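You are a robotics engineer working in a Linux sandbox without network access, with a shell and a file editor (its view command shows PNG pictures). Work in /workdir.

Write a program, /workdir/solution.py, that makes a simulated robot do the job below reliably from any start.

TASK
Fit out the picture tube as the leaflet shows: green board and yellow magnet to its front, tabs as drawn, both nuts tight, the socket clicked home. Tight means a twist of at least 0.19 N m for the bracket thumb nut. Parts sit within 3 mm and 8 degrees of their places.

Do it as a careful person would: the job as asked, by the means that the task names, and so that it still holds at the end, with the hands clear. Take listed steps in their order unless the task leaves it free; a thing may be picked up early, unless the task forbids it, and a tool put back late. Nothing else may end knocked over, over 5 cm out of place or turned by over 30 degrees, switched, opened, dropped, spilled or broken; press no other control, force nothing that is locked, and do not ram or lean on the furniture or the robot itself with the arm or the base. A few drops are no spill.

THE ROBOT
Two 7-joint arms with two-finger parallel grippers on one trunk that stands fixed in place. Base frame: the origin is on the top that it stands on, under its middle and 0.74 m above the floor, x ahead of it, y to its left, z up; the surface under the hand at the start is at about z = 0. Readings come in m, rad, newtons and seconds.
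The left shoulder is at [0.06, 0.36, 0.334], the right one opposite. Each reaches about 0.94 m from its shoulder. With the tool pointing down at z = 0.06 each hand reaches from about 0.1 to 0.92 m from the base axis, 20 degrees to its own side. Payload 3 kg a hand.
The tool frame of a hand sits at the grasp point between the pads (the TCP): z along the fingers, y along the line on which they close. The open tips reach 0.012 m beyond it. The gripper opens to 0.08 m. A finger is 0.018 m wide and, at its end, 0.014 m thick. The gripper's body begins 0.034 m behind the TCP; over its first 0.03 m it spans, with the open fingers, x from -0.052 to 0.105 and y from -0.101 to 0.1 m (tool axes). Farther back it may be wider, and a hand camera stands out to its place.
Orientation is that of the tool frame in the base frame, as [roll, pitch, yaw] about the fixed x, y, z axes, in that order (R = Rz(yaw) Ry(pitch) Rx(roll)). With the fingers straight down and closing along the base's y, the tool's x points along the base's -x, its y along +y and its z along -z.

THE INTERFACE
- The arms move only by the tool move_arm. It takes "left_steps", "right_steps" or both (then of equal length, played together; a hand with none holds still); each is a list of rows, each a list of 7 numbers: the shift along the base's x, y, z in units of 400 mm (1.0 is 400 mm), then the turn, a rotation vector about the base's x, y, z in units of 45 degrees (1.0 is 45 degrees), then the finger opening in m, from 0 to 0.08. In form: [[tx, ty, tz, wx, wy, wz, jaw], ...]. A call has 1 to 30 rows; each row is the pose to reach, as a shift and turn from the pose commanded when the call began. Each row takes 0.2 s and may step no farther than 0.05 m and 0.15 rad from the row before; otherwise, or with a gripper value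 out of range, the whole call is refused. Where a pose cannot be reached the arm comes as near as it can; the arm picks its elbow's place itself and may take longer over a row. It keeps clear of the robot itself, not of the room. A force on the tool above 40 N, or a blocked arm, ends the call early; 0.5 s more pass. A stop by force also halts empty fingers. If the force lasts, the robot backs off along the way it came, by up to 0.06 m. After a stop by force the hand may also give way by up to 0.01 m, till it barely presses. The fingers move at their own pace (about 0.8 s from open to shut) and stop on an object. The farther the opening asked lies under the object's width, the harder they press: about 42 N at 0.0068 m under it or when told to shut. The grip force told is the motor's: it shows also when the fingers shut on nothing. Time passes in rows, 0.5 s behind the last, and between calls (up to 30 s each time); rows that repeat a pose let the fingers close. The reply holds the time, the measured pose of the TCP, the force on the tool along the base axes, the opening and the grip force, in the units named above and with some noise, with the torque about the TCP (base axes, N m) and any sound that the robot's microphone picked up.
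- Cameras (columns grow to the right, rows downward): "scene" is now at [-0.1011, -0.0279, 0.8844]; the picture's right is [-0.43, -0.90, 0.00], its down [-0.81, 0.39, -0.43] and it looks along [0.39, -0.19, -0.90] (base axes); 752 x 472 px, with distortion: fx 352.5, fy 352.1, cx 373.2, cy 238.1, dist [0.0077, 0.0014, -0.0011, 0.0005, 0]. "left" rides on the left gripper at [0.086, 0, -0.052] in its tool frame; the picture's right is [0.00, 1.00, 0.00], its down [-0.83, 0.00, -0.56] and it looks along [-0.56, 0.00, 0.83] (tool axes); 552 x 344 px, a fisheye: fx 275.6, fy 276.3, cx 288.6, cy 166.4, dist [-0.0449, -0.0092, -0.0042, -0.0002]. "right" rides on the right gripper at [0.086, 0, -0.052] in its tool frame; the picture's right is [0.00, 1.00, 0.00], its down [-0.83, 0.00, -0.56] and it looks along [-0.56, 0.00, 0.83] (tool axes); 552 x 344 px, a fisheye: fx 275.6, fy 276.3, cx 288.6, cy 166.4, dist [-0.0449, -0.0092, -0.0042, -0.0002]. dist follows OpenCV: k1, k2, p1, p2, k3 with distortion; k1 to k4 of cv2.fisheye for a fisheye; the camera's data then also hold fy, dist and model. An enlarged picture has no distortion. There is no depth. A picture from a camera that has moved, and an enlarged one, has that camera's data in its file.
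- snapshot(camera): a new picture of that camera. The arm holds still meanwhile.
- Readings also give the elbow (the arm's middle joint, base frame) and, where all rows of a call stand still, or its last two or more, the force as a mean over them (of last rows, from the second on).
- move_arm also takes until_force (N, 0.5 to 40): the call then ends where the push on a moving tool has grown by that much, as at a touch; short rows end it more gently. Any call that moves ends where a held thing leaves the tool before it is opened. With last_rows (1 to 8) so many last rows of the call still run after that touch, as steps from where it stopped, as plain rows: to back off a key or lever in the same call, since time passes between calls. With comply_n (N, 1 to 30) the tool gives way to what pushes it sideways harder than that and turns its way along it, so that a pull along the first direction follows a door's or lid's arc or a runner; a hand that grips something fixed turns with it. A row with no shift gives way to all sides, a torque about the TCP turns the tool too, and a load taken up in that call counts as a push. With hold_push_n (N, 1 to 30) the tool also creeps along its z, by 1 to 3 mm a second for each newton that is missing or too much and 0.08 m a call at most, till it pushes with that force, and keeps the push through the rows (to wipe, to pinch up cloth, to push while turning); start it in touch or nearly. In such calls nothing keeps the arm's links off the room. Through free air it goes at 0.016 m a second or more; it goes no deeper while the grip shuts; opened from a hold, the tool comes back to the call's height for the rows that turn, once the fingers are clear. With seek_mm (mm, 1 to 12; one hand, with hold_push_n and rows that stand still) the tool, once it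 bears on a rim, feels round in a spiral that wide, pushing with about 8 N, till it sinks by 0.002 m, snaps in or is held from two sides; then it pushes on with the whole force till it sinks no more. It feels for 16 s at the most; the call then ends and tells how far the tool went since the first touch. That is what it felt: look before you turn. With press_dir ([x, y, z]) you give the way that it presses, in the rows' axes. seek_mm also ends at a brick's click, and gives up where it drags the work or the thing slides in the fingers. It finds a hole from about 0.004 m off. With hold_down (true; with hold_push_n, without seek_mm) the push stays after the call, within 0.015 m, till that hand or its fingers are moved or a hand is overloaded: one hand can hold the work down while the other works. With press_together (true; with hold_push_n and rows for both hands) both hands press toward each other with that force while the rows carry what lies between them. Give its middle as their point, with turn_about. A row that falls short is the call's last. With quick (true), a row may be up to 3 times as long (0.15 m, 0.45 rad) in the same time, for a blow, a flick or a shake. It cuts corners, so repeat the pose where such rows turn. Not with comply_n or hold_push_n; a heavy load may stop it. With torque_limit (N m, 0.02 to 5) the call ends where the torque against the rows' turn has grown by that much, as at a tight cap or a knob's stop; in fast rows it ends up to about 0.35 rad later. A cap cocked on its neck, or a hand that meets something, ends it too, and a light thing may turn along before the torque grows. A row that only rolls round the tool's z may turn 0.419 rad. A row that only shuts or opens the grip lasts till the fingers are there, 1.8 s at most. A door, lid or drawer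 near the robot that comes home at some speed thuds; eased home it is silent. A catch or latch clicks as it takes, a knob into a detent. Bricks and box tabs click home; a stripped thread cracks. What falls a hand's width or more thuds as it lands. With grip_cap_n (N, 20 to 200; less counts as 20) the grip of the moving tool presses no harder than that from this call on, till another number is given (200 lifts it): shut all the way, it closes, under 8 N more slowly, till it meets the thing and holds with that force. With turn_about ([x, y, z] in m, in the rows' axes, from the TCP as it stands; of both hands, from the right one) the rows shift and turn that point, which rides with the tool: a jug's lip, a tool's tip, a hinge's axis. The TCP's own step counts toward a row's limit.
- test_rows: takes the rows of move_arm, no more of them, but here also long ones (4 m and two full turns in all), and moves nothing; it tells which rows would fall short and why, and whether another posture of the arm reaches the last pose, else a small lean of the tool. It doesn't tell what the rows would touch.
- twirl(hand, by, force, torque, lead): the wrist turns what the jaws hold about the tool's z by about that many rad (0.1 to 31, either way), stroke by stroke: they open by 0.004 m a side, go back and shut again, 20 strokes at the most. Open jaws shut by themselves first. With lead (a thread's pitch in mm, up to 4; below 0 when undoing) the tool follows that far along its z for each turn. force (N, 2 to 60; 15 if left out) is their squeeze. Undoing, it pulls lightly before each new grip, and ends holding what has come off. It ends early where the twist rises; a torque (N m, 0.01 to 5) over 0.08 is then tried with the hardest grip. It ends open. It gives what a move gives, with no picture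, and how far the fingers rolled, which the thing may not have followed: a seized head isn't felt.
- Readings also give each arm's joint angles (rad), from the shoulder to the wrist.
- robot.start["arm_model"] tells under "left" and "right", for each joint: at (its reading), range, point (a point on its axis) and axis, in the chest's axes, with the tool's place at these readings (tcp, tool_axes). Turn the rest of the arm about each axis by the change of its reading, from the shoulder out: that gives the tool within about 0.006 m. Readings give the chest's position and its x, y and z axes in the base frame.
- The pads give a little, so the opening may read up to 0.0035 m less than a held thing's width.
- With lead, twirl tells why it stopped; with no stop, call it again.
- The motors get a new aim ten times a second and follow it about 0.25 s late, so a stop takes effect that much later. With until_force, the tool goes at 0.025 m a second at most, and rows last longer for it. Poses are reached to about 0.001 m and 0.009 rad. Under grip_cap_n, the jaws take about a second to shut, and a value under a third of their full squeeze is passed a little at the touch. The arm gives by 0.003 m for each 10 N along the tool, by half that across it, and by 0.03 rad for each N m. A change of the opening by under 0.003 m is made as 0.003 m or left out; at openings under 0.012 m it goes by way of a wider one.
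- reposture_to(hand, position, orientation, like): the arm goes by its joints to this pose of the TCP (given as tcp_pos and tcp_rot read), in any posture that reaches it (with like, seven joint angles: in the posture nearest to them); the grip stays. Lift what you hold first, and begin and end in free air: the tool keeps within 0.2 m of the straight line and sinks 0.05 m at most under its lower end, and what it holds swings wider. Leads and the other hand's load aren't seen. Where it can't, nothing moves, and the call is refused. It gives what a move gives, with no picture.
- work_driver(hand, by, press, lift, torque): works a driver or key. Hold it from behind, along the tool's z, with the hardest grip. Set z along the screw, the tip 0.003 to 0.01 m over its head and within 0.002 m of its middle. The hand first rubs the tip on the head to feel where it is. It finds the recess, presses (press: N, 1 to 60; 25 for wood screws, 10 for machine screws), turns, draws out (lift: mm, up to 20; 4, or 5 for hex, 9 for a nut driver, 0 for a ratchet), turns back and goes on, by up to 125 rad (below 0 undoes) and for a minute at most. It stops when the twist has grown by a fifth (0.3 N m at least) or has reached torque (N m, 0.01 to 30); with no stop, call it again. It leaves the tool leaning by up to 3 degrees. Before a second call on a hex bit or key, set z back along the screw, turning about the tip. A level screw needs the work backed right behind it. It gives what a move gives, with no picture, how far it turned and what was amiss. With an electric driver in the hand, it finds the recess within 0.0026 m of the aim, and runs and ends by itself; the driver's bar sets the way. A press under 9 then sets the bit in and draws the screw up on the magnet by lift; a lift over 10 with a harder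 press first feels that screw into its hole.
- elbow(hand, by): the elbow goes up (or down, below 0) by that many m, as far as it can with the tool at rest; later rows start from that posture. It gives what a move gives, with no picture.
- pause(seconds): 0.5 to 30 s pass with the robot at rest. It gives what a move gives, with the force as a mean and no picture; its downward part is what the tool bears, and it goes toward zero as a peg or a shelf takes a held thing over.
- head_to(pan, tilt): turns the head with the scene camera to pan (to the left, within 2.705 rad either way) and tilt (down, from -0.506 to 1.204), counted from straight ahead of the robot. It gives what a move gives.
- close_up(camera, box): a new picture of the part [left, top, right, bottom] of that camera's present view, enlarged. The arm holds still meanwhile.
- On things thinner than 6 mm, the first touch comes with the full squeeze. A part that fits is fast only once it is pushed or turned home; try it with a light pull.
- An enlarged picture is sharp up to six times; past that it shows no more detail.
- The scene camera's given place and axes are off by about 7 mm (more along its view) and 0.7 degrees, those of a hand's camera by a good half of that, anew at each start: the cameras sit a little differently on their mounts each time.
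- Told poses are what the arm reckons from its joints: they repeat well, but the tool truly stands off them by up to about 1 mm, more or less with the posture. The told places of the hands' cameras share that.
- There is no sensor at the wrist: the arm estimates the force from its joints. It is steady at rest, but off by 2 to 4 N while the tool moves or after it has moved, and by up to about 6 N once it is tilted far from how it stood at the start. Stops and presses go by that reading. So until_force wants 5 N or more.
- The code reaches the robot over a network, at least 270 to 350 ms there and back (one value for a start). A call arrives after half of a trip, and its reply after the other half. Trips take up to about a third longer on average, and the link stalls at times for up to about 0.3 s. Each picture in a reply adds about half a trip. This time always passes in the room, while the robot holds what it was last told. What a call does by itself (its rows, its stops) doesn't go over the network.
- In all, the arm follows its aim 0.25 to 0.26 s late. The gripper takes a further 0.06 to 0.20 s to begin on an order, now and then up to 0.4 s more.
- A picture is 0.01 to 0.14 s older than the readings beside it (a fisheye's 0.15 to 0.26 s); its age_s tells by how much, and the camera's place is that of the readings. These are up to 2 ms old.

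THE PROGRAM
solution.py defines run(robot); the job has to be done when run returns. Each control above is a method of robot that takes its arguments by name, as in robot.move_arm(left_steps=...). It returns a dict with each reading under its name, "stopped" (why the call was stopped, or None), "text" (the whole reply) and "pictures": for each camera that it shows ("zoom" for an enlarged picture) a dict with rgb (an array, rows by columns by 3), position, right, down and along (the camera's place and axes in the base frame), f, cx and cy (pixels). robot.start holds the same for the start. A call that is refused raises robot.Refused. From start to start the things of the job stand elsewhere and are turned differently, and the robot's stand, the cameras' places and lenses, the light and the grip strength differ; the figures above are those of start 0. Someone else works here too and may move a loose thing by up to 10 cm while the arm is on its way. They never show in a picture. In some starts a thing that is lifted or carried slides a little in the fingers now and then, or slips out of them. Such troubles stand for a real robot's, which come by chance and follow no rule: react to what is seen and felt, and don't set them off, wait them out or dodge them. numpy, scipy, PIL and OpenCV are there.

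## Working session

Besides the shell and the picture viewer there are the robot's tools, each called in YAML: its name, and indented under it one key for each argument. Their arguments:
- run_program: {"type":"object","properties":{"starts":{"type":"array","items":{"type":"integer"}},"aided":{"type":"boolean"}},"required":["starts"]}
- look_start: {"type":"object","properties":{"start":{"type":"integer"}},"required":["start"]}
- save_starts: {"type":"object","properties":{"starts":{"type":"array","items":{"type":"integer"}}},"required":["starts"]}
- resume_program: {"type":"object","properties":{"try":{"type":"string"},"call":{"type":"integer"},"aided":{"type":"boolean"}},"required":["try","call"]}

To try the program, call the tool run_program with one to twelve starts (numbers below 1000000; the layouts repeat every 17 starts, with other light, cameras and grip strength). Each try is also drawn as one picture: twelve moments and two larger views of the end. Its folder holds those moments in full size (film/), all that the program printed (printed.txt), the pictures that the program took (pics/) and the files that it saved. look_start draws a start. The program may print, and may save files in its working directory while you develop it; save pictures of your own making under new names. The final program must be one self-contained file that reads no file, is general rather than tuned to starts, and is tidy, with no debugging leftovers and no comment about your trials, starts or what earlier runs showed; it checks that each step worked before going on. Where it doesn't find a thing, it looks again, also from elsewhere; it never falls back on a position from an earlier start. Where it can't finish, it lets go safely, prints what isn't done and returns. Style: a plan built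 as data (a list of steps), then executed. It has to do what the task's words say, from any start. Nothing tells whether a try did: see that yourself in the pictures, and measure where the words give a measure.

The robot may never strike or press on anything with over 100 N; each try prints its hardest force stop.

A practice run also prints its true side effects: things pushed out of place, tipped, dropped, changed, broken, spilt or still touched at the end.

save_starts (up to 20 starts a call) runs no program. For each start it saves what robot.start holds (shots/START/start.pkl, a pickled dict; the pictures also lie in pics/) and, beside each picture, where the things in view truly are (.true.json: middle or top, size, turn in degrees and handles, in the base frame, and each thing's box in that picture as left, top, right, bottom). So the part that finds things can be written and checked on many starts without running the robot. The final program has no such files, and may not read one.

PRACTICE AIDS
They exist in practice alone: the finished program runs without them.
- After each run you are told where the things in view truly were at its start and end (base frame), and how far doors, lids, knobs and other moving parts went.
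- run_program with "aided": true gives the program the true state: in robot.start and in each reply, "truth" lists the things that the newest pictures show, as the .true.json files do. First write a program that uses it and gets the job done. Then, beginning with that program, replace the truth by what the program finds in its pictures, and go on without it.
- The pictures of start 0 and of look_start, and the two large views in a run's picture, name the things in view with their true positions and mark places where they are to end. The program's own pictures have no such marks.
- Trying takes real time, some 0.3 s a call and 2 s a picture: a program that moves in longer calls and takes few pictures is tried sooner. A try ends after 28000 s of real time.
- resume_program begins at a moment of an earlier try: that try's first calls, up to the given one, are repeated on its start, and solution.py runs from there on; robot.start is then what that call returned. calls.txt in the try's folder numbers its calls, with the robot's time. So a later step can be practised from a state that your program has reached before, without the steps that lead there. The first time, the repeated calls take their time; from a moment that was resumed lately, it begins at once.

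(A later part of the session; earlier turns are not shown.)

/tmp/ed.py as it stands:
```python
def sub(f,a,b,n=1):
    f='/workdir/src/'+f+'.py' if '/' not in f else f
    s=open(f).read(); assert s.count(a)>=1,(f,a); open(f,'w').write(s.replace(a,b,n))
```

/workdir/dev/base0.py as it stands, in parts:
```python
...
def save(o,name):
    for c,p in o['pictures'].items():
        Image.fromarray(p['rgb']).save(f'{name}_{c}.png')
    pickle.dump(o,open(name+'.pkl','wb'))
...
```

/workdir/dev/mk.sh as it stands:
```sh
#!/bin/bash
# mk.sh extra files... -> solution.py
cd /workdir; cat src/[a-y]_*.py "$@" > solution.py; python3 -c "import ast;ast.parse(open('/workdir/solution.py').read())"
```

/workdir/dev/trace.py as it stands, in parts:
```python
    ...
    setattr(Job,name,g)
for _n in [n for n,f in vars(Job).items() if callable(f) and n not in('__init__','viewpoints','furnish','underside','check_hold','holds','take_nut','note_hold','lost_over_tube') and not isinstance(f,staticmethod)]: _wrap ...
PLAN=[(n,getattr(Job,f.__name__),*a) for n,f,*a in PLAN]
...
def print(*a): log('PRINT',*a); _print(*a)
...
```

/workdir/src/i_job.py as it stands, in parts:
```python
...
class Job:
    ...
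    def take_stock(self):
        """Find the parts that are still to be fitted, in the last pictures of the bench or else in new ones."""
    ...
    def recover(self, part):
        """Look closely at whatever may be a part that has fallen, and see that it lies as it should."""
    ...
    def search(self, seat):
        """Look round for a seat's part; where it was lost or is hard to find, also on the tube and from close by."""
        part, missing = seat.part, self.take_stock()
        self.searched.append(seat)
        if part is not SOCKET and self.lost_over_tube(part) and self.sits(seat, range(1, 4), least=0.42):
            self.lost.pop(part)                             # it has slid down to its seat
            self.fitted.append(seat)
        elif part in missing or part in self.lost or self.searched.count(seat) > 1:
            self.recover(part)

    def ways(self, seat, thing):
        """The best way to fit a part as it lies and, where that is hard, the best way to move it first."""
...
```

```bash
cd /workdir; cat > /tmp/e99.py <<'EOF'
exec(open('/tmp/ed.py').read())
sub('i_job', """        part, missing = seat.part, self.take_stock()
        self.searched.append(seat)
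""", """        part, missing, things = seat.part, self.take_stock(), self.things
        self.searched.append(seat)
""")
sub('i_job', """        elif part in missing or part in self.lost or self.searched.count(seat) > 1:
            self.recover(part)
""", """        elif part in missing or part in self.lost or self.searched.count(seat) > 1:
            self.things = things
            self.recover(part)
""")
EOF
python3 /tmp/e99.py; sed -i "s/'lost_over_tube')/'lost_over_tube','footprint')/" dev/trace.py; dev/mk.sh; awk 'length>120' src/*.py; python3 /tmp/unused.py; sed -n 288,312p src/i_job.py; grep -n "def find_fallen" -A45 src/f_scene.py
```

```text
unused def __str__
    def free_spots(self, count=3):
        """Places on the bench with much room round them, where the arm works easily."""
        grid = plane(np.array([.3, -.3, 0]), .4, .02).reshape(-1, 3)
        radius = np.linalg.norm(grid[:, :2] - self.arm.kin.shoulder[:2], axis=1)
        grid = grid[(radius > .28) & (radius < .5) & (grid[:, 0] > .15)]
        room, spots = nearest(self.arm.space.room, grid[:, None], within=.12), []
        for spot in grid[np.argsort(0.1 * np.linalg.norm(grid - self.tube[:3, 3], axis=1) - room)]:
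            if len(spots) < count and all(np.linalg.norm(spot - other) > .08 for other in spots):
                spots.append(spot)
        return spots

    def places_for(self, thing):
        """Poses to which a part may be moved: the bracket stays on its rest, where it has one."""
        if thing.T[2, 3] > 0 and self.rest is not None:
            rest = turned_like(BRACKET, self.rest, thing.T)
            return [rest @ level((along, 0, 0), turn * DEG) for turn in (0, 15, -15, 30, -30, 45, -45)
                    for along in (0, -.02, .02)]
        return [level(spot, turn * DEG) for spot in [thing.T[:3, 3], *self.free_spots()] for turn in range(0, 360, 30)]

    def place_to_lay(self):
        """A pose for the held part, on its rest or on free bench, and as nearly upright as the hand can bring it."""
        part, lean, places = self.held, righting_lean(self.tool)[0], []
        spots = [level(spot, turn * DEG) for spot, turn in product(self.free_spots(), range(0, 360, 30))]
        if part is BRACKET and self.rest is not None:
            spots += [T @ level(STILL, turn * DEG) for T in alike(part, self.rest) for turn in (0, 10, -10, 20, -20)]
98:def find_fallen(views, bench, part, spot):
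99-    """How a part lies near a spot on the bench, whichever way up, by pictures from several sides: its pose, or None."""
100-    step, lifts = (1.6 if part is BRACKET else 0.9) * MM, np.arange(4) * .005
101-    centre, found = spot + UP * part.radius / 2, []
102-    grid = plane(centre, 1.8 * part.size(), step)
103-    near = np.linalg.norm(grid - centre, axis=-1, keepdims=True) < 0.8 * part.size()
104-    fields = [np.dstack([edge_field(view, grid + UP * lift, step) for lift in lifts]) for view in views]
105-    for T in [part.set_on(spot, T) for T in part.attitudes()]:
106-        match = near * sum(match_edges(field, flattened(view, part.contours(view.eye(T)), T, centre), step)
107-                           for view, field in zip(views, fields))
108-        row, column, k = np.unravel_index(match.argmax(), match.shape)
109-        found.append((match.max() - 3 * lifts[k], shifted(T, grid[row, column] - centre + UP * lifts[k])))
110-    slack = (.003, .003, .003, .15, .15, .05 * (part is BRACKET))
111-    fits = [fit_edges(views, part.edges(), T, slack, 2.5 * step, showing=part.contours)
112-            for _, T in sorted(found, key=lambda f: -f[0])[:8]]
113-    T, share = max(fits, key=lambda fit: fit[1] + 100 * min(0, apply(fit[0], part.outline())[:, 2].min() + .003))
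114-    body = apply(T, circle(part.radius - .002, part.height / 2)[:, 0])
115-    floats = apply(T, part.outline())[:, 2].min() > (CAP_TOP if spot[2] else max(part.lies_at)) + .01
116-    if share < 0.3 or floats or np.median([view.shows(body, bench, part.colour) for view in views]) < 0.5:
117-        return None
118-    return turn_to_nose(views, bench, part, T)[0] if part.nose else T
119-
120-
121-class Relief:
122-    """Whatever stands on the bench: the room that no line of sight to bare bench has passed through."""
123-    STEP, LOW, HIGH = .005, np.array([0, -1.1, 0]), np.array([.76, .5, .38])
124-    CEILING = .28                   # nothing on the bench is higher
125-    SLENDER = 1.45                  # nor higher than that many times its width
126-
127-    def __init__(self, views, bench):
128-        xs, ys, self.zs = (np.arange(a, b, self.STEP) for a, b in zip(self.LOW, self.HIGH))
129-        self.floor = np.stack(np.meshgrid(xs, ys, [0], indexing="ij"), -1)[:, :, 0]
130-        self.centre, self.radius, self.top = (self.LOW + self.HIGH)[:2] / 2, 1, self.CEILING + .02
131-        bare = [(v, self.bare(v, bench)) for v in views]
132-        taken, self.filled = (~self.clear(bare, self.floor + UP * z) for z in (0, .007))
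133-        full = np.zeros(taken.shape + (int(self.CEILING / self.STEP),), bool)
134-        full[taken] = ~self.clear(bare, self.floor[taken][:, None] + UP * self.zs[:full.shape[2], None])
135-        labels, _ = ndimage.label(full)
136-        heights = (np.isin(labels, labels[taken, 0]) * np.arange(1, full.shape[2] + 1)).max(-1) * self.STEP
137-        patches, n = ndimage.label(taken)
138-        width = 2 * self.STEP * ndimage.maximum(ndimage.distance_transform_edt(taken), patches, np.arange(n + 1))
139-        self.heights, self.field = np.minimum(heights, self.SLENDER * width[patches]), None
140-
141-    @staticmethod
142-    def bare(view, bench):
143-        """The pixels that show bare bench."""
```

```bash
cd /workdir; cat > /tmp/e100.py <<'EOF'
exec(open('/tmp/ed.py').read())
sub('i_job', """        part, missing, things = seat.part, self.take_stock(), self.things
        self.searched.append(seat)
""", """        part, missing = seat.part, self.take_stock()
        things = self.things                                # kept, as a look that misses the tube's pins forgets them
        self.searched.append(seat)
""")
EOF
python3 /tmp/e100.py; dev/mk.sh; awk 'length>120' src/*.py; python3 -m pyflakes solution.py 2>/dev/null; wc -l solution.py; cp solution.py /tmp/sol_082.py; rm -rf /tmp/src_082; cp -r src /tmp/src_082
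```

```text
2110 solution.py
```

run_program:
  starts: [3012,3013,3014,3015,3016,3017,3018,3019,3020,3021,3022,3023]

```text
start 3012: the program ran to its end; ended at 1022 s after 456 calls; force stops 0; side effects: none; picture: runs/082_start3012/film.png
truly, at the start (base frame, m): rubber cushion ring middle [0.195, -0.255, 0.004], turned -76.0 degrees; deflection yoke middle [0.393, -0.436, 0.016], turned 155.0 degrees; yoke bracket middle [0.28, -0.535, 0.017], turned 0.0 degrees; red centring ring middle [0.059, -0.113, 0.004], turned -63.0 degrees; blue centring ring middle [0.426, -0.275, 0.004], turned -93.0 degrees; focus magnet middle [0.246, -0.079, 0.007], turned -59.0 degrees; ion trap middle [0.345, -0.148, 0.005], turned 108.0 degrees; bracket thumb nut middle [0.226, -0.591, 0.007], turned -68.0 degrees; bracket thumb nut middle [0.159, -0.621, 0.007], turned -60.0 degrees; neck socket middle [0.405, -0.545, 0.009], turned -57.0 degrees; picture tube leaflet middle [0.602, -0.439, 0.133], turned -94.0 degrees; turret leaflet middle [0.564, 0.23, 0.133], turned -90.0 degrees; bracket rest middle [0.28, -0.535, 0.007], turned -90.0 degrees; picture tube middle [0.257, -0.4, 0.086], turned -90.0 degrees; detent star middle [0.32, 0.01, 0.006], turned -90.0 degrees; tall glass tube middle [0.229, -0.698, 0.053], turned -90.0 degrees
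truly, at the end (base frame, m): deflection yoke middle [0.257, -0.399, 0.092], turned -90.0 degrees; yoke bracket middle [0.258, -0.399, 0.111], turned -91.0 degrees; red centring ring middle [0.252, -0.395, 0.117], turned -133.0 degrees; blue centring ring middle [0.253, -0.405, 0.125], turned -42.0 degrees; focus magnet middle [0.258, -0.4, 0.136], turned -70.0 degrees; ion trap middle [0.252, -0.4, 0.148], turned -91.0 degrees; bracket thumb nut middle [0.257, -0.465, 0.12], turned -162.0 degrees; bracket thumb nut middle [0.258, -0.333, 0.12], turned 103.0 degrees; neck socket middle [0.258, -0.399, 0.173], turned 179.0 degrees; picture tube middle [0.258, -0.399, 0.086], turned -91.0 degrees; green channel strip middle [0.324, 0.39, 0.039], turned -90.0 degrees; brown channel strip middle [0.324, 0.35, 0.039], turned -90.0 degrees; bracket rest middle [0.28, -0.535, 0.007], turned -90.0 degrees; white channel strip middle [0.274, 0.39, 0.039], turned -90.0 degrees; red channel strip middle [0.274, 0.35, 0.039], turned -90.0 degrees; turret leaflet middle [0.564, 0.23, 0.133], turned -90.0 degrees
The picture tube is fitted out.

start 3013: the program ran to its end; ended at 1359 s after 594 calls; force stops 0; side effects: none; picture: runs/082_start3013/film.png
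truly, at the start (base frame, m): rubber cushion ring middle [0.137, -0.216, 0.004], turned -107.0 degrees; deflection yoke middle [0.161, -0.094, 0.016], turned 77.0 degrees; yoke bracket middle [0.255, -0.381, 0.017], turned 7.0 degrees; red centring ring middle [0.397, -0.011, 0.004], turned -139.0 degrees; blue centring ring middle [0.441, -0.165, 0.004], turned 17.0 degrees; focus magnet middle [0.307, 0.013, 0.007], turned 51.0 degrees; ion trap middle [0.199, 0.017, 0.005], turned -37.0 degrees; bracket thumb nut middle [0.208, -0.455, 0.007], turned -112.0 degrees; bracket thumb nut middle [0.372, -0.366, 0.007], turned -53.0 degrees; neck socket middle [0.44, -0.341, 0.009], turned -64.0 degrees; tall glass tube middle [0.229, -0.548, 0.053], turned -90.0 degrees; picture tube leaflet middle [0.591, -0.136, 0.133], turned -88.0 degrees; black metal tube middle [0.229, -0.598, 0.036], turned -90.0 degrees; yellow coil can middle [0.177, -0.548, 0.037], turned -90.0 degrees; red metal tube middle [0.177, -0.598, 0.036], turned -90.0 degrees; tube shield middle [0.125, -0.548, 0.043], turned -90.0 degrees
truly, at the end (base frame, m): deflection yoke middle [0.256, -0.25, 0.092], turned -90.0 degrees; yoke bracket middle [0.256, -0.25, 0.111], turned 90.0 degrees; red centring ring middle [0.251, -0.244, 0.117], turned -139.0 degrees; blue centring ring middle [0.252, -0.254, 0.125], turned -44.0 degrees; focus magnet middle [0.256, -0.249, 0.136], turned -60.0 degrees; ion trap middle [0.251, -0.25, 0.148], turned -90.0 degrees; bracket thumb nut middle [0.256, -0.184, 0.12], turned -117.0 degrees; bracket thumb nut middle [0.256, -0.316, 0.12], turned -23.0 degrees; neck socket middle [0.256, -0.25, 0.173], turned 90.0 degrees; picture tube middle [0.256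, -0.25, 0.086], turned -90.0 degrees; turret leaflet middle [0.564, 0.38, 0.133], turned -90.0 degrees; bracket rest middle [0.255, -0.381, 0.007], turned -83.0 degrees; brown channel strip middle [0.324, 0.5, 0.039], turned -90.0 degrees; turret drum middle [0.27, 0.38, 0.081], turned -90.0 degrees; red channel strip middle [0.274, 0.5, 0.039], turned -90.0 degrees; green channel strip middle [0.324, 0.54, 0.039], turned -90.0 degrees
fit the left bracket thumb nut: the bracket thumb nut isn't in the hand
fit the ion trap: stopped (right hand): the held thing left the tool; the commanded pose is now the measured one
The picture tube is fitted out.

start 3014: the program ran to its end; ended at 1142 s after 513 calls; force stops 0; side effects: none; picture: runs/082_start3014/film.png
truly, at the start (base frame, m): rubber cushion ring middle [0.083, 0.009, 0.004], turned -99.0 degrees; deflection yoke middle [0.13, -0.474, 0.016], turned -32.0 degrees; yoke bracket middle [0.358, -0.482, 0.017], turned 9.0 degrees; red centring ring middle [0.339, -0.142, 0.004], turned -62.0 degrees; blue centring ring middle [0.388, -0.378, 0.004], turned 103.0 degrees; focus magnet middle [0.237, -0.066, 0.007], turned -99.0 degrees; ion trap middle [0.284, -0.232, 0.005], turned -119.0 degrees; bracket thumb nut middle [0.204, -0.482, 0.007], turned -112.0 degrees; bracket thumb nut middle [0.246, -0.548, 0.007], turned -89.0 degrees; neck socket middle [0.404, -0.564, 0.009], turned -65.0 degrees; picture tube leaflet middle [0.587, -0.298, 0.133], turned -81.0 degrees; picture tube middle [0.257, -0.35, 0.086], turned -90.0 degrees; bracket rest middle [0.358, -0.482, 0.007], turned -81.0 degrees; detent star middle [0.32, 0.06, 0.006], turned -90.0 degrees; tall glass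 tube middle [0.229, -0.648, 0.053], turned -90.0 degrees; turret leaflet middle [0.564, 0.28, 0.133], turned -90.0 degrees
truly, at the end (base frame, m): deflection yoke middle [0.257, -0.351, 0.092], turned -88.0 degrees; yoke bracket middle [0.257, -0.351, 0.111], turned 91.0 degrees; red centring ring middle [0.252, -0.346, 0.117], turned -138.0 degrees; blue centring ring middle [0.252, -0.357, 0.125], turned -42.0 degrees; focus magnet middle [0.258, -0.351, 0.136], turned -150.0 degrees; ion trap middle [0.252, -0.351, 0.148], turned -90.0 degrees; bracket thumb nut middle [0.258, -0.417, 0.12], turned -114.0 degrees; bracket thumb nut middle [0.257, -0.285, 0.12], turned -157.0 degrees; neck socket middle [0.258, -0.351, 0.173], turned -134.0 degrees; picture tube middle [0.258, -0.351, 0.086], turned -90.0 degrees; brown channel strip middle [0.324, 0.4, 0.039], turned -90.0 degrees; turret leaflet middle [0.564, 0.28, 0.133], turned -90.0 degrees; green channel strip middle [0.324, 0.44, 0.039], turned -90.0 degrees; red channel strip middle [0.274, 0.4, 0.039], turned -90.0 degrees; bracket rest middle [0.358, -0.482, 0.007], turned -81.0 degrees; white channel strip middle [0.274, 0.44, 0.039], turned -90.0 degrees
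The picture tube is fitted out.

start 3015: the program ran to its end; ended at 1192 s after 563 calls; force stops 0; side effects: none; picture: runs/082_start3015/film.png
truly, at the start (base frame, m): rubber cushion ring middle [0.382, -0.399, 0.004], turned -21.0 degrees; deflection yoke middle [0.118, -0.239, 0.016], turned 33.0 degrees; yoke bracket middle [0.306, -0.526, 0.017], turned -2.0 degrees; red centring ring middle [0.083, -0.477, 0.004], turned -103.0 degrees; blue centring ring middle [0.338, -0.216, 0.004], turned 5.0 degrees; focus magnet middle [0.24, -0.237, 0.007], turned -15.0 degrees; ion trap middle [0.415, -0.271, 0.005], turned -50.0 degrees; bracket thumb nut middle [0.186, -0.525, 0.007], turned -98.0 degrees; bracket thumb nut middle [0.169, -0.584, 0.007], turned 66.0 degrees; neck socket middle [0.332, -0.622, 0.009], turned -147.0 degrees; tube shield middle [0.073, -0.748, 0.043], turned -90.0 degrees; miniature tube middle [0.125, -0.748, 0.035], turned -90.0 degrees; tube shield middle [0.125, -0.698, 0.043], turned -90.0 degrees; miniature tube middle [0.073, -0.698, 0.035], turned -90.0 degrees; fluted knob middle [0.021, -0.748, 0.025], turned -90.0 degrees; red metal tube middle [0.177, -0.748, 0.036], turned -90.0 degrees
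truly, at the end (base frame, m): rubber cushion ring middle [0.256, -0.399, 0.072], turned -160.0 degrees; deflection yoke middle [0.255, -0.4, 0.092], turned -89.0 degrees; yoke bracket middle [0.256, -0.4, 0.111], turned 91.0 degrees; red centring ring middle [0.251, -0.394, 0.117], turned -137.0 degrees; blue centring ring middle [0.252, -0.405, 0.125], turned -42.0 degrees; focus magnet middle [0.256, -0.4, 0.136], turned -66.0 degrees; ion trap middle [0.251, -0.399, 0.148], turned -89.0 degrees; bracket thumb nut middle [0.257, -0.466, 0.12], turned -60.0 degrees; bracket thumb nut middle [0.256, -0.334, 0.12], turned 16.0 degrees; neck socket middle [0.256, -0.4, 0.173], turned 136.0 degrees; picture tube middle [0.256, -0.4, 0.086], turned -89.0 degrees; green channel strip middle [0.324, 0.39, 0.039], turned -90.0 degrees; brown channel strip middle [0.324, 0.35, 0.039], turned -90.0 degrees; bracket rest middle [0.305, -0.526, 0.007], turned -92.0 degrees; white channel strip middle [0.274, 0.39, 0.039], turned -90.0 degrees; red channel strip middle [0.274, 0.35, 0.039], turned -90.0 degrees
fit the rubber cushion ring: the rubber cushion ring isn't where it was
The picture tube is fitted out.

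start 3016: the program ran to its end; ended at 1219 s after 555 calls; force stops 0; side effects: none; picture: runs/082_start3016/film.png
truly, at the start (base frame, m): rubber cushion ring middle [0.169, -0.179, 0.004], turned 70.0 degrees; deflection yoke middle [0.381, -0.324, 0.016], turned 122.0 degrees; yoke bracket middle [0.28, -0.485, 0.017], turned 3.0 degrees; red centring ring middle [0.284, -0.072, 0.004], turned 180.0 degrees; blue centring ring middle [0.352, -0.031, 0.004], turned 162.0 degrees; focus magnet middle [0.225, -0.087, 0.007], turned -78.0 degrees; ion trap middle [0.381, -0.16, 0.005], turned 165.0 degrees; bracket thumb nut middle [0.087, -0.496, 0.007], turned -66.0 degrees; bracket thumb nut middle [0.196, -0.554, 0.007], turned 15.0 degrees; neck socket middle [0.361, -0.548, 0.009], turned -91.0 degrees; bracket rest middle [0.28, -0.485, 0.007], turned -87.0 degrees; picture tube middle [0.257, -0.35, 0.086], turned -90.0 degrees; picture tube leaflet middle [0.558, -0.398, 0.133], turned -82.0 degrees; tall glass tube middle [0.229, -0.648, 0.053], turned -90.0 degrees; yellow coil can middle [0.177, -0.648, 0.037], turned -90.0 degrees; black metal tube middle [0.229, -0.698, 0.036], turned -90.0 degrees
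truly, at the end (base frame, m): deflection yoke middle [0.258, -0.351, 0.092], turned -90.0 degrees; yoke bracket middle [0.258, -0.351, 0.111], turned 91.0 degrees; red centring ring middle [0.253, -0.346, 0.117], turned -140.0 degrees; blue centring ring middle [0.254, -0.357, 0.125], turned -42.0 degrees; focus magnet middle [0.258, -0.35, 0.136], turned -131.0 degrees; ion trap middle [0.252, -0.351, 0.148], turned -90.0 degrees; bracket thumb nut middle [0.257, -0.285, 0.12], turned -47.0 degrees; bracket thumb nut middle [0.258, -0.417, 0.12], turned -103.0 degrees; neck socket middle [0.258, -0.351, 0.173], turned -179.0 degrees; picture tube middle [0.258, -0.351, 0.086], turned -90.0 degrees; brown channel strip middle [0.324, 0.4, 0.039], turned -90.0 degrees; turret leaflet middle [0.564, 0.28, 0.133], turned -90.0 degrees; green channel strip middle [0.324, 0.44, 0.039], turned -90.0 degrees; bracket rest middle [0.28, -0.485, 0.007], turned -87.0 degrees; red channel strip middle [0.274, 0.4, 0.039], turned -90.0 degrees; white channel strip middle [0.274, 0.44, 0.039], turned -90.0 degrees
fit the deflection yoke: the deflection yoke isn't in the hand
The picture tube is fitted out.

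start 3017: the program ran to its end; ended at 1084 s after 483 calls; force stops 0; side effects: none; picture: runs/082_start3017/film.png
truly, at the start (base frame, m): rubber cushion ring middle [0.338, -0.161, 0.004], turned -13.0 degrees; deflection yoke middle [0.072, -0.215, 0.016], turned -34.0 degrees; yoke bracket middle [0.312, -0.474, 0.017], turned -1.0 degrees; red centring ring middle [0.228, -0.206, 0.004], turned -96.0 degrees; blue centring ring middle [0.421, -0.283, 0.004], turned 166.0 degrees; focus magnet middle [0.098, -0.059, 0.007], turned -147.0 degrees; ion trap middle [0.253, -0.066, 0.005], turned -100.0 degrees; bracket thumb nut middle [0.153, -0.421, 0.007], turned 22.0 degrees; bracket thumb nut middle [0.19, -0.543, 0.007], turned -175.0 degrees; neck socket middle [0.427, -0.525, 0.009], turned -84.0 degrees; bracket rest middle [0.312, -0.474, 0.007], turned -91.0 degrees; tall glass tube middle [0.229, -0.648, 0.053], turned -90.0 degrees; black metal tube middle [0.229, -0.698, 0.036], turned -90.0 degrees; picture tube middle [0.257, -0.35, 0.086], turned -90.0 degrees; yellow coil can middle [0.177, -0.648, 0.037], turned -90.0 degrees; picture tube leaflet middle [0.584, -0.304, 0.133], turned -96.0 degrees
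truly, at the end (base frame, m): rubber cushion ring middle [0.258, -0.35, 0.072], turned -79.0 degrees; deflection yoke middle [0.257, -0.35, 0.092], turned -91.0 degrees; yoke bracket middle [0.257, -0.349, 0.111], turned 89.0 degrees; red centring ring middle [0.253, -0.345, 0.117], turned -139.0 degrees; blue centring ring middle [0.253, -0.355, 0.125], turned -42.0 degrees; focus magnet middle [0.258, -0.35, 0.136], turned -104.0 degrees; ion trap middle [0.252, -0.35, 0.148], turned -91.0 degrees; bracket thumb nut middle [0.258, -0.284, 0.12], turned -112.0 degrees; bracket thumb nut middle [0.257, -0.416, 0.12], turned 62.0 degrees; neck socket middle [0.258, -0.35, 0.173], turned 43.0 degrees; picture tube middle [0.258, -0.35, 0.086], turned -90.0 degrees; brown channel strip middle [0.324, 0.4, 0.039], turned -90.0 degrees; turret leaflet middle [0.564, 0.28, 0.133], turned -90.0 degrees; bracket rest middle [0.312, -0.474, 0.007], turned -91.0 degrees; green channel strip middle [0.324, 0.44, 0.039], turned -90.0 degrees; red channel strip middle [0.274, 0.4, 0.039], turned -90.0 degrees
The picture tube is fitted out.

start 3018: the program ran to its end; ended at 1248 s after 568 calls; force stops 0; side effects: none; picture: runs/082_start3018/film.png
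truly, at the start (base frame, m): rubber cushion ring middle [0.117, -0.044, 0.004], turned 128.0 degrees; deflection yoke middle [0.272, -0.212, 0.016], turned 73.0 degrees; yoke bracket middle [0.35, -0.484, 0.017], turned 13.0 degrees; red centring ring middle [0.375, -0.24, 0.004], turned 98.0 degrees; blue centring ring middle [0.183, -0.198, 0.004], turned 128.0 degrees; focus magnet middle [0.261, -0.136, 0.007], turned -96.0 degrees; ion trap middle [0.355, -0.16, 0.005], turned 87.0 degrees; bracket thumb nut middle [0.205, -0.553, 0.007], turned -107.0 degrees; bracket thumb nut middle [0.257, -0.571, 0.007], turned -87.0 degrees; neck socket middle [0.236, -0.5, 0.009], turned 95.0 degrees; picture tube leaflet middle [0.588, -0.283, 0.133], turned -88.0 degrees; bracket rest middle [0.35, -0.484, 0.007], turned -77.0 degrees; tall glass tube middle [0.229, -0.648, 0.053], turned -90.0 degrees; picture tube middle [0.257, -0.35, 0.086], turned -90.0 degrees; yellow coil can middle [0.177, -0.648, 0.037], turned -90.0 degrees; black metal tube middle [0.229, -0.698, 0.036], turned -90.0 degrees
truly, at the end (base frame, m): deflection yoke middle [0.257, -0.352, 0.092], turned -91.0 degrees; yoke bracket middle [0.257, -0.35, 0.111], turned 89.0 degrees; red centring ring middle [0.253, -0.345, 0.117], turned -140.0 degrees; blue centring ring middle [0.253, -0.356, 0.125], turned -43.0 degrees; focus magnet middle [0.257, -0.352, 0.136], turned -128.0 degrees; ion trap middle [0.252, -0.351, 0.148], turned -91.0 degrees; bracket thumb nut middle [0.258, -0.285, 0.12], turned -171.0 degrees; bracket thumb nut middle [0.256, -0.417, 0.12], turned -149.0 degrees; neck socket middle [0.257, -0.351, 0.173], turned -136.0 degrees; picture tube middle [0.257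, -0.351, 0.086], turned -91.0 degrees; brown channel strip middle [0.324, 0.4, 0.039], turned -90.0 degrees; turret leaflet middle [0.564, 0.28, 0.133], turned -90.0 degrees; green channel strip middle [0.324, 0.44, 0.039], turned -90.0 degrees; red channel strip middle [0.274, 0.4, 0.039], turned -90.0 degrees; bracket rest middle [0.35, -0.484, 0.007], turned -77.0 degrees; white channel strip middle [0.274, 0.44, 0.039], turned -90.0 degrees
fit the rubber cushion ring: the rubber cushion ring isn't in the hand
The picture tube is fitted out.

start 3019: the program ran to its end; ended at 996 s after 463 calls; force stops 0; side effects: none; picture: runs/082_start3019/film.png
truly, at the start (base frame, m): rubber cushion ring middle [0.458, -0.392, 0.004], turned 89.0 degrees; deflection yoke middle [0.232, -0.263, 0.016], turned 98.0 degrees; yoke bracket middle [0.253, -0.542, 0.017], turned 0.0 degrees; red centring ring middle [0.42, -0.058, 0.004], turned 151.0 degrees; blue centring ring middle [0.433, -0.224, 0.004], turned -9.0 degrees; focus magnet middle [0.297, -0.183, 0.007], turned -110.0 degrees; ion trap middle [0.382, -0.409, 0.005], turned 113.0 degrees; bracket thumb nut middle [0.13, -0.484, 0.007], turned 13.0 degrees; bracket thumb nut middle [0.248, -0.624, 0.007], turned -88.0 degrees; neck socket middle [0.413, -0.577, 0.009], turned 100.0 degrees; tube shield middle [0.073, -0.748, 0.043], turned -90.0 degrees; miniature tube middle [0.125, -0.748, 0.035], turned -90.0 degrees; tube shield middle [0.125, -0.698, 0.043], turned -90.0 degrees; miniature tube middle [0.073, -0.698, 0.035], turned -90.0 degrees; fluted knob middle [0.021, -0.748, 0.025], turned -90.0 degrees; red metal tube middle [0.177, -0.748, 0.036], turned -90.0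 degrees
truly, at the end (base frame, m): rubber cushion ring middle [0.256, -0.4, 0.072], turned -102.0 degrees; deflection yoke middle [0.255, -0.4, 0.092], turned -91.0 degrees; yoke bracket middle [0.257, -0.401, 0.111], turned -91.0 degrees; red centring ring middle [0.252, -0.394, 0.117], turned -140.0 degrees; blue centring ring middle [0.252, -0.406, 0.125], turned -43.0 degrees; focus magnet middle [0.256, -0.401, 0.136], turned -141.0 degrees; ion trap middle [0.251, -0.4, 0.148], turned -91.0 degrees; bracket thumb nut middle [0.257, -0.334, 0.12], turned 65.0 degrees; bracket thumb nut middle [0.255, -0.466, 0.12], turned -173.0 degrees; neck socket middle [0.256, -0.4, 0.173], turned -46.0 degrees; picture tube middle [0.256, -0.4, 0.086], turned -91.0 degrees; green channel strip middle [0.324, 0.39, 0.039], turned -90.0 degrees; brown channel strip middle [0.324, 0.35, 0.039], turned -90.0 degrees; bracket rest middle [0.253, -0.542, 0.007], turned -90.0 degrees; white channel strip middle [0.274, 0.39, 0.039], turned -90.0 degrees; red channel strip middle [0.274, 0.35, 0.039], turned -90.0 degrees
The picture tube is fitted out.

start 3020: the program ran to its end; ended at 922 s after 434 calls; force stops 0; side effects: none; picture: runs/082_start3020/film.png
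truly, at the start (base frame, m): rubber cushion ring middle [0.157, -0.099, 0.004], turned 14.0 degrees; deflection yoke middle [0.397, -0.2, 0.016], turned 121.0 degrees; yoke bracket middle [0.249, -0.482, 0.017], turned -4.0 degrees; red centring ring middle [0.405, -0.385, 0.004], turned 57.0 degrees; blue centring ring middle [0.417, -0.097, 0.004], turned 31.0 degrees; focus magnet middle [0.275, -0.047, 0.007], turned -100.0 degrees; ion trap middle [0.186, -0.036, 0.005], turned -62.0 degrees; bracket thumb nut middle [0.167, -0.555, 0.007], turned -102.0 degrees; bracket thumb nut middle [0.238, -0.57, 0.007], turned -74.0 degrees; neck socket middle [0.379, -0.446, 0.009], turned -141.0 degrees; picture tube middle [0.257, -0.35, 0.086], turned -90.0 degrees; picture tube leaflet middle [0.587, -0.318, 0.133], turned -92.0 degrees; bracket rest middle [0.249, -0.482, 0.007], turned -94.0 degrees; tall glass tube middle [0.229, -0.648, 0.053], turned -90.0 degrees; turret leaflet middle [0.564, 0.28, 0.133], turned -90.0 degrees; detent star middle [0.32, 0.06, 0.006], turned -90.0 degrees
truly, at the end (base frame, m): deflection yoke middle [0.256, -0.349, 0.092], turned -88.0 degrees; yoke bracket middle [0.258, -0.348, 0.111], turned 91.0 degrees; red centring ring middle [0.253, -0.343, 0.117], turned -136.0 degrees; blue centring ring middle [0.253, -0.354, 0.125], turned -42.0 degrees; focus magnet middle [0.257, -0.349, 0.136], turned 172.0 degrees; ion trap middle [0.253, -0.349, 0.148], turned -89.0 degrees; bracket thumb nut middle [0.257, -0.283, 0.12], turned -174.0 degrees; bracket thumb nut middle [0.258, -0.415, 0.12], turned -142.0 degrees; neck socket middle [0.257, -0.349, 0.173], turned -44.0 degrees; picture tube middle [0.257, -0.349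, 0.086], turned -89.0 degrees; brown channel strip middle [0.324, 0.4, 0.039], turned -90.0 degrees; turret leaflet middle [0.564, 0.28, 0.133], turned -90.0 degrees; bracket rest middle [0.249, -0.482, 0.007], turned -94.0 degrees; green channel strip middle [0.324, 0.44, 0.039], turned -90.0 degrees; red channel strip middle [0.274, 0.4, 0.039], turned -90.0 degrees; white channel strip middle [0.274, 0.44, 0.039], turned -90.0 degrees
fit the red centring ring: the red centring ring lies otherwise than it seemed
The picture tube is fitted out.

start 3021: the program ran to its end; ended at 947 s after 460 calls; force stops 0; side effects: none; picture: runs/082_start3021/film.png
truly, at the start (base frame, m): rubber cushion ring middle [0.402, -0.352, 0.004], turned 114.0 degrees; deflection yoke middle [0.132, -0.493, 0.016], turned 146.0 degrees; yoke bracket middle [0.275, -0.472, 0.017], turned 3.0 degrees; red centring ring middle [0.4, -0.195, 0.004], turned 91.0 degrees; blue centring ring middle [0.05, -0.19, 0.004], turned -170.0 degrees; focus magnet middle [0.276, -0.097, 0.007], turned -62.0 degrees; ion trap middle [0.295, -0.177, 0.005], turned 54.0 degrees; bracket thumb nut middle [0.221, -0.571, 0.007], turned -97.0 degrees; bracket thumb nut middle [0.415, -0.474, 0.007], turned 105.0 degrees; neck socket middle [0.302, -0.573, 0.009], turned -59.0 degrees; picture tube leaflet middle [0.592, -0.467, 0.133], turned -98.0 degrees; picture tube middle [0.257, -0.35, 0.086], turned -90.0 degrees; turret leaflet middle [0.564, 0.28, 0.133], turned -90.0 degrees; detent star middle [0.32, 0.06, 0.006], turned -90.0 degrees; bracket rest middle [0.275, -0.472, 0.007], turned -87.0 degrees; retaining plate middle [0.31, 0.145, 0.007], turned -90.0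 degrees
truly, at the end (base frame, m): rubber cushion ring middle [0.257, -0.35, 0.072], turned 7.0 degrees; deflection yoke middle [0.256, -0.35, 0.092], turned -92.0 degrees; yoke bracket middle [0.257, -0.349, 0.111], turned 89.0 degrees; red centring ring middle [0.253, -0.345, 0.117], turned -139.0 degrees; blue centring ring middle [0.252, -0.355, 0.125], turned -43.0 degrees; focus magnet middle [0.256, -0.35, 0.136], turned -114.0 degrees; ion trap middle [0.252, -0.35, 0.148], turned -91.0 degrees; bracket thumb nut middle [0.258, -0.284, 0.12], turned -176.0 degrees; bracket thumb nut middle [0.255, -0.416, 0.12], turned -87.0 degrees; neck socket middle [0.257, -0.35, 0.173], turned -136.0 degrees; picture tube middle [0.257, -0.35, 0.086], turned -91.0 degrees; bracket rest middle [0.275, -0.472, 0.007], turned -87.0 degrees; brown channel strip middle [0.324, 0.4, 0.039], turned -90.0 degrees; turret leaflet middle [0.564, 0.28, 0.133], turned -90.0 degrees; green channel strip middle [0.324, 0.44, 0.039], turned -90.0 degrees; red channel strip middle [0.274, 0.4, 0.039], turned -90.0 degrees
The picture tube is fitted out.

start 3022: the program ran to its end; ended at 1148 s after 524 calls; force stops 0; side effects: none; picture: runs/082_start3022/film.png
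truly, at the start (base frame, m): rubber cushion ring middle [0.024, -0.182, 0.004], turned 174.0 degrees; deflection yoke middle [0.313, -0.298, 0.016], turned 14.0 degrees; yoke bracket middle [0.199, -0.578, 0.017], turned -9.0 degrees; red centring ring middle [0.386, -0.441, 0.004], turned -131.0 degrees; blue centring ring middle [0.298, -0.125, 0.004], turned 169.0 degrees; focus magnet middle [0.141, -0.26, 0.007], turned -115.0 degrees; ion trap middle [0.431, -0.35, 0.005], turned 65.0 degrees; bracket thumb nut middle [0.152, -0.672, 0.007], turned 74.0 degrees; bracket thumb nut middle [0.386, -0.647, 0.007], turned -81.0 degrees; neck socket middle [0.447, -0.512, 0.009], turned 156.0 degrees; picture tube leaflet middle [0.597, -0.497, 0.133], turned -96.0 degrees; picture tube middle [0.257, -0.45, 0.086], turned -90.0 degrees; tall glass tube middle [0.229, -0.748, 0.053], turned -90.0 degrees; bracket rest middle [0.199, -0.578, 0.007], turned -99.0 degrees; turret leaflet middle [0.564, 0.18, 0.133], turned -90.0 degrees; yellow coil can middle [0.177, -0.748, 0.037], turned -90.0 degrees
truly, at the end (base frame, m): deflection yoke middle [0.255, -0.45, 0.092], turned -90.0 degrees; yoke bracket middle [0.256, -0.451, 0.111], turned 90.0 degrees; red centring ring middle [0.251, -0.444, 0.117], turned -137.0 degrees; blue centring ring middle [0.251, -0.455, 0.125], turned -42.0 degrees; focus magnet middle [0.256, -0.45, 0.136], turned -145.0 degrees; ion trap middle [0.25, -0.449, 0.148], turned -90.0 degrees; bracket thumb nut middle [0.256, -0.384, 0.12], turned 173.0 degrees; bracket thumb nut middle [0.256, -0.516, 0.12], turned 109.0 degrees; neck socket middle [0.256, -0.45, 0.173], turned -89.0 degrees; picture tube middle [0.256, -0.45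, 0.086], turned -90.0 degrees; green channel strip middle [0.324, 0.34, 0.039], turned -90.0 degrees; bracket rest middle [0.199, -0.578, 0.007], turned -99.0 degrees; brown channel strip middle [0.324, 0.3, 0.039], turned -90.0 degrees; white channel strip middle [0.274, 0.34, 0.039], turned -90.0 degrees; red channel strip middle [0.274, 0.3, 0.039], turned -90.0 degrees; teal channel strip middle [0.224, 0.34, 0.039], turned -90.0 degrees
fit the right bracket thumb nut: the bracket thumb nut isn't in the hand
The picture tube is fitted out.

start 3023: the program ran to its end; ended at 1016 s after 466 calls; force stops 0; side effects: none; picture: runs/082_start3023/film.png
truly, at the start (base frame, m): rubber cushion ring middle [0.32, -0.191, 0.004], turned -84.0 degrees; deflection yoke middle [0.127, -0.498, 0.016], turned -137.0 degrees; yoke bracket middle [0.264, -0.482, 0.017], turned 4.0 degrees; red centring ring middle [0.401, -0.335, 0.004], turned 107.0 degrees; blue centring ring middle [0.239, -0.03, 0.004], turned 87.0 degrees; focus magnet middle [0.24, -0.173, 0.007], turned 122.0 degrees; ion trap middle [0.404, -0.216, 0.005], turned -153.0 degrees; bracket thumb nut middle [0.227, -0.541, 0.007], turned 167.0 degrees; bracket thumb nut middle [0.38, -0.485, 0.007], turned -116.0 degrees; neck socket middle [0.294, -0.592, 0.009], turned -66.0 degrees; tube shield middle [0.073, -0.698, 0.043], turned -90.0 degrees; miniature tube middle [0.125, -0.698, 0.035], turned -90.0 degrees; fluted knob middle [0.021, -0.698, 0.025], turned -90.0 degrees; tube shield middle [0.125, -0.648, 0.043], turned -90.0 degrees; red metal tube middle [0.177, -0.698, 0.036], turned -90.0 degrees; miniature tube middle [0.073, -0.648, 0.035], turned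 -90.0 degrees
truly, at the end (base frame, m): rubber cushion ring middle [0.257, -0.35, 0.072], turned -152.0 degrees; deflection yoke middle [0.256, -0.35, 0.092], turned -90.0 degrees; yoke bracket middle [0.258, -0.349, 0.111], turned 90.0 degrees; red centring ring middle [0.253, -0.345, 0.117], turned -139.0 degrees; blue centring ring middle [0.253, -0.355, 0.125], turned -43.0 degrees; focus magnet middle [0.257, -0.35, 0.136], turned 69.0 degrees; ion trap middle [0.252, -0.35, 0.148], turned -91.0 degrees; bracket thumb nut middle [0.259, -0.284, 0.12], turned 91.0 degrees; bracket thumb nut middle [0.257, -0.416, 0.12], turned -61.0 degrees; neck socket middle [0.258, -0.35, 0.173], turned -91.0 degrees; picture tube middle [0.258, -0.35, 0.086], turned -91.0 degrees; brown channel strip middle [0.324, 0.4, 0.039], turned -90.0 degrees; turret leaflet middle [0.564, 0.28, 0.133], turned -90.0 degrees; bracket rest middle [0.264, -0.482, 0.007], turned -86.0 degrees; green channel strip middle [0.324, 0.44, 0.039], turned -90.0 degrees; red channel strip middle [0.274, 0.4, 0.039], turned -90.0 degrees
The picture tube is fitted out.
```

```bash
cd /workdir; ls runs/082_start3012 runs/082_start3012/film; python3 - <<'EOF'
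from PIL import Image
im=Image.open('runs/082_start3012/film.png'); print(im.size)
EOF
grep -n -i "click\|torque" runs/082_start3012/calls.txt | head -30; tail -5 runs/082_start3012/calls.txt | cut -c1-300
```

```text
runs/082_start3012:
calls.txt
film
film.png
pics
printed.txt
solution.py

runs/082_start3012/film:
00_0s.png
01_24s.png
02_78s.png
03_136s.png
04_175s.png
05_220s.png
06_327s.png
07_408s.png
08_517s.png
09_642s.png
10_883s.png
11_1022s.png
(1280, 1000)
450 1016.4 s move_arm
451 1018.1 s move_arm
452 1019.2 s move_arm
453 1019.6 s close_up
454 1021.5 s reposture_to
```

View /workdir/runs/082_start3012/film.png

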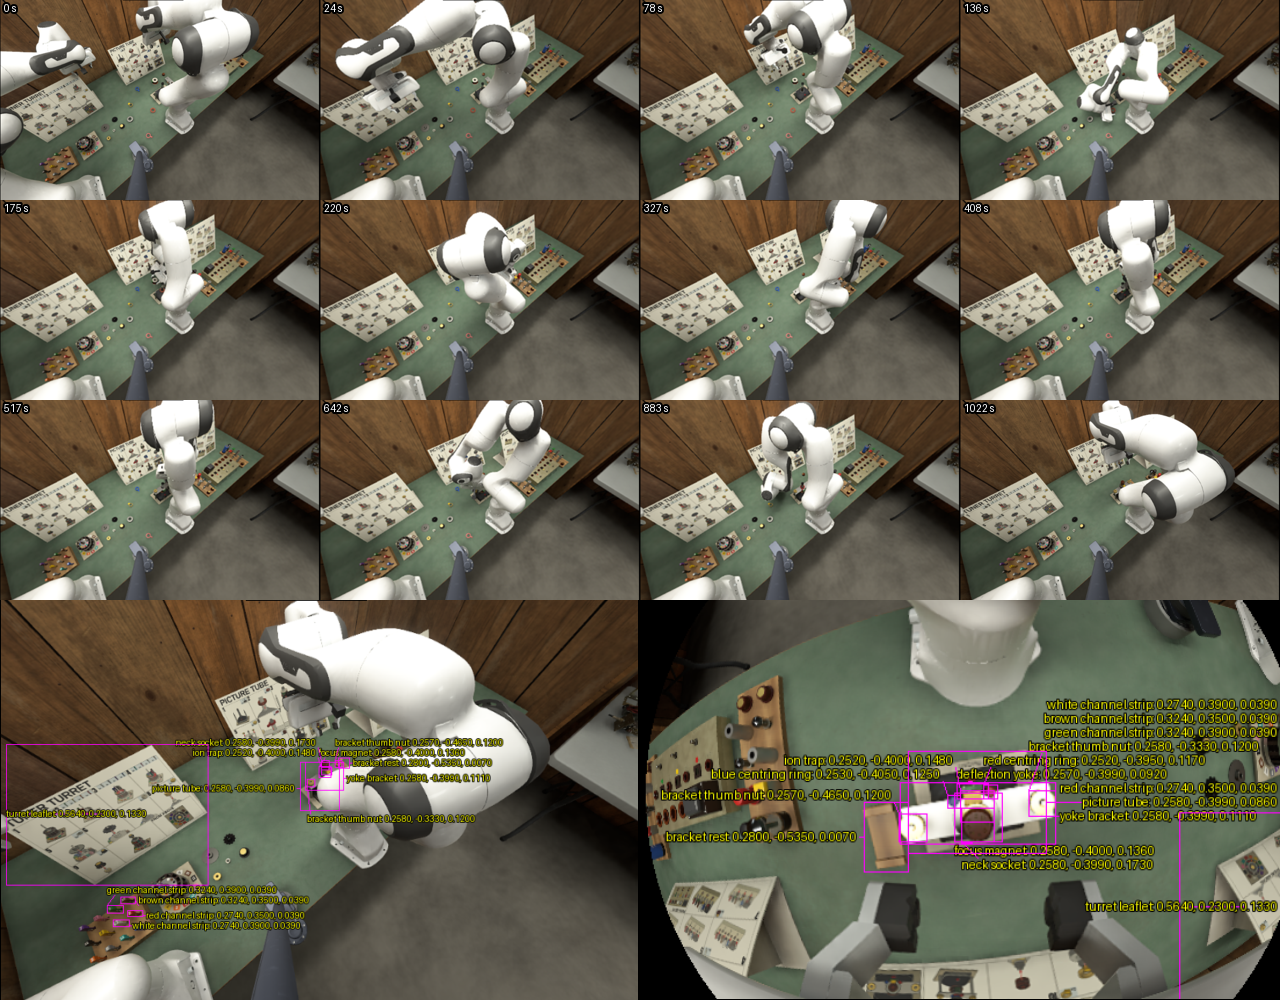

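```bash
cd /workdir; python3 - <<'EOF'
from PIL import Image, ImageDraw
import glob
W=Image.new('RGB',(1600,1200))
for i,s in enumerate(range(3012,3024)):
    fs=sorted(glob.glob(f'runs/082_start{s}/pics/*zoom*.png'))
    im=Image.open(fs[-1]).convert('RGB').resize((400,400))
    ImageDraw.Draw(im).text((4,4),f'{s} {fs[-1].split("/")[-1]}',fill='yellow')
    W.paste(im,(400*(i%4),400*(i//4)))
W.save('pics/a.png')
EOF
for s in $(seq 3012 3023); do echo -n "$s: "; cat runs/082_start$s/printed.txt | tr '\n' '|'; echo; done; diff runs/082_start3012/solution.py solution.py && echo same
```

```text
3012: The picture tube is fitted out.|
3013: fit the left bracket thumb nut: the bracket thumb nut isn't in the hand|fit the ion trap: stopped (right hand): the held thing left the tool; the commanded pose is now the measured one|The picture tube is fitted out.|
3014: The picture tube is fitted out.|
3015: fit the rubber cushion ring: the rubber cushion ring isn't where it was|The picture tube is fitted out.|
3016: fit the deflection yoke: the deflection yoke isn't in the hand|The picture tube is fitted out.|
3017: The picture tube is fitted out.|
3018: fit the rubber cushion ring: the rubber cushion ring isn't in the hand|The picture tube is fitted out.|
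3019: The picture tube is fitted out.|
3020: fit the red centring ring: the red centring ring lies otherwise than it seemed|The picture tube is fitted out.|
3021: The picture tube is fitted out.|
3022: fit the right bracket thumb nut: the bracket thumb nut isn't in the hand|The picture tube is fitted out.|
3023: The picture tube is fitted out.|
same
```

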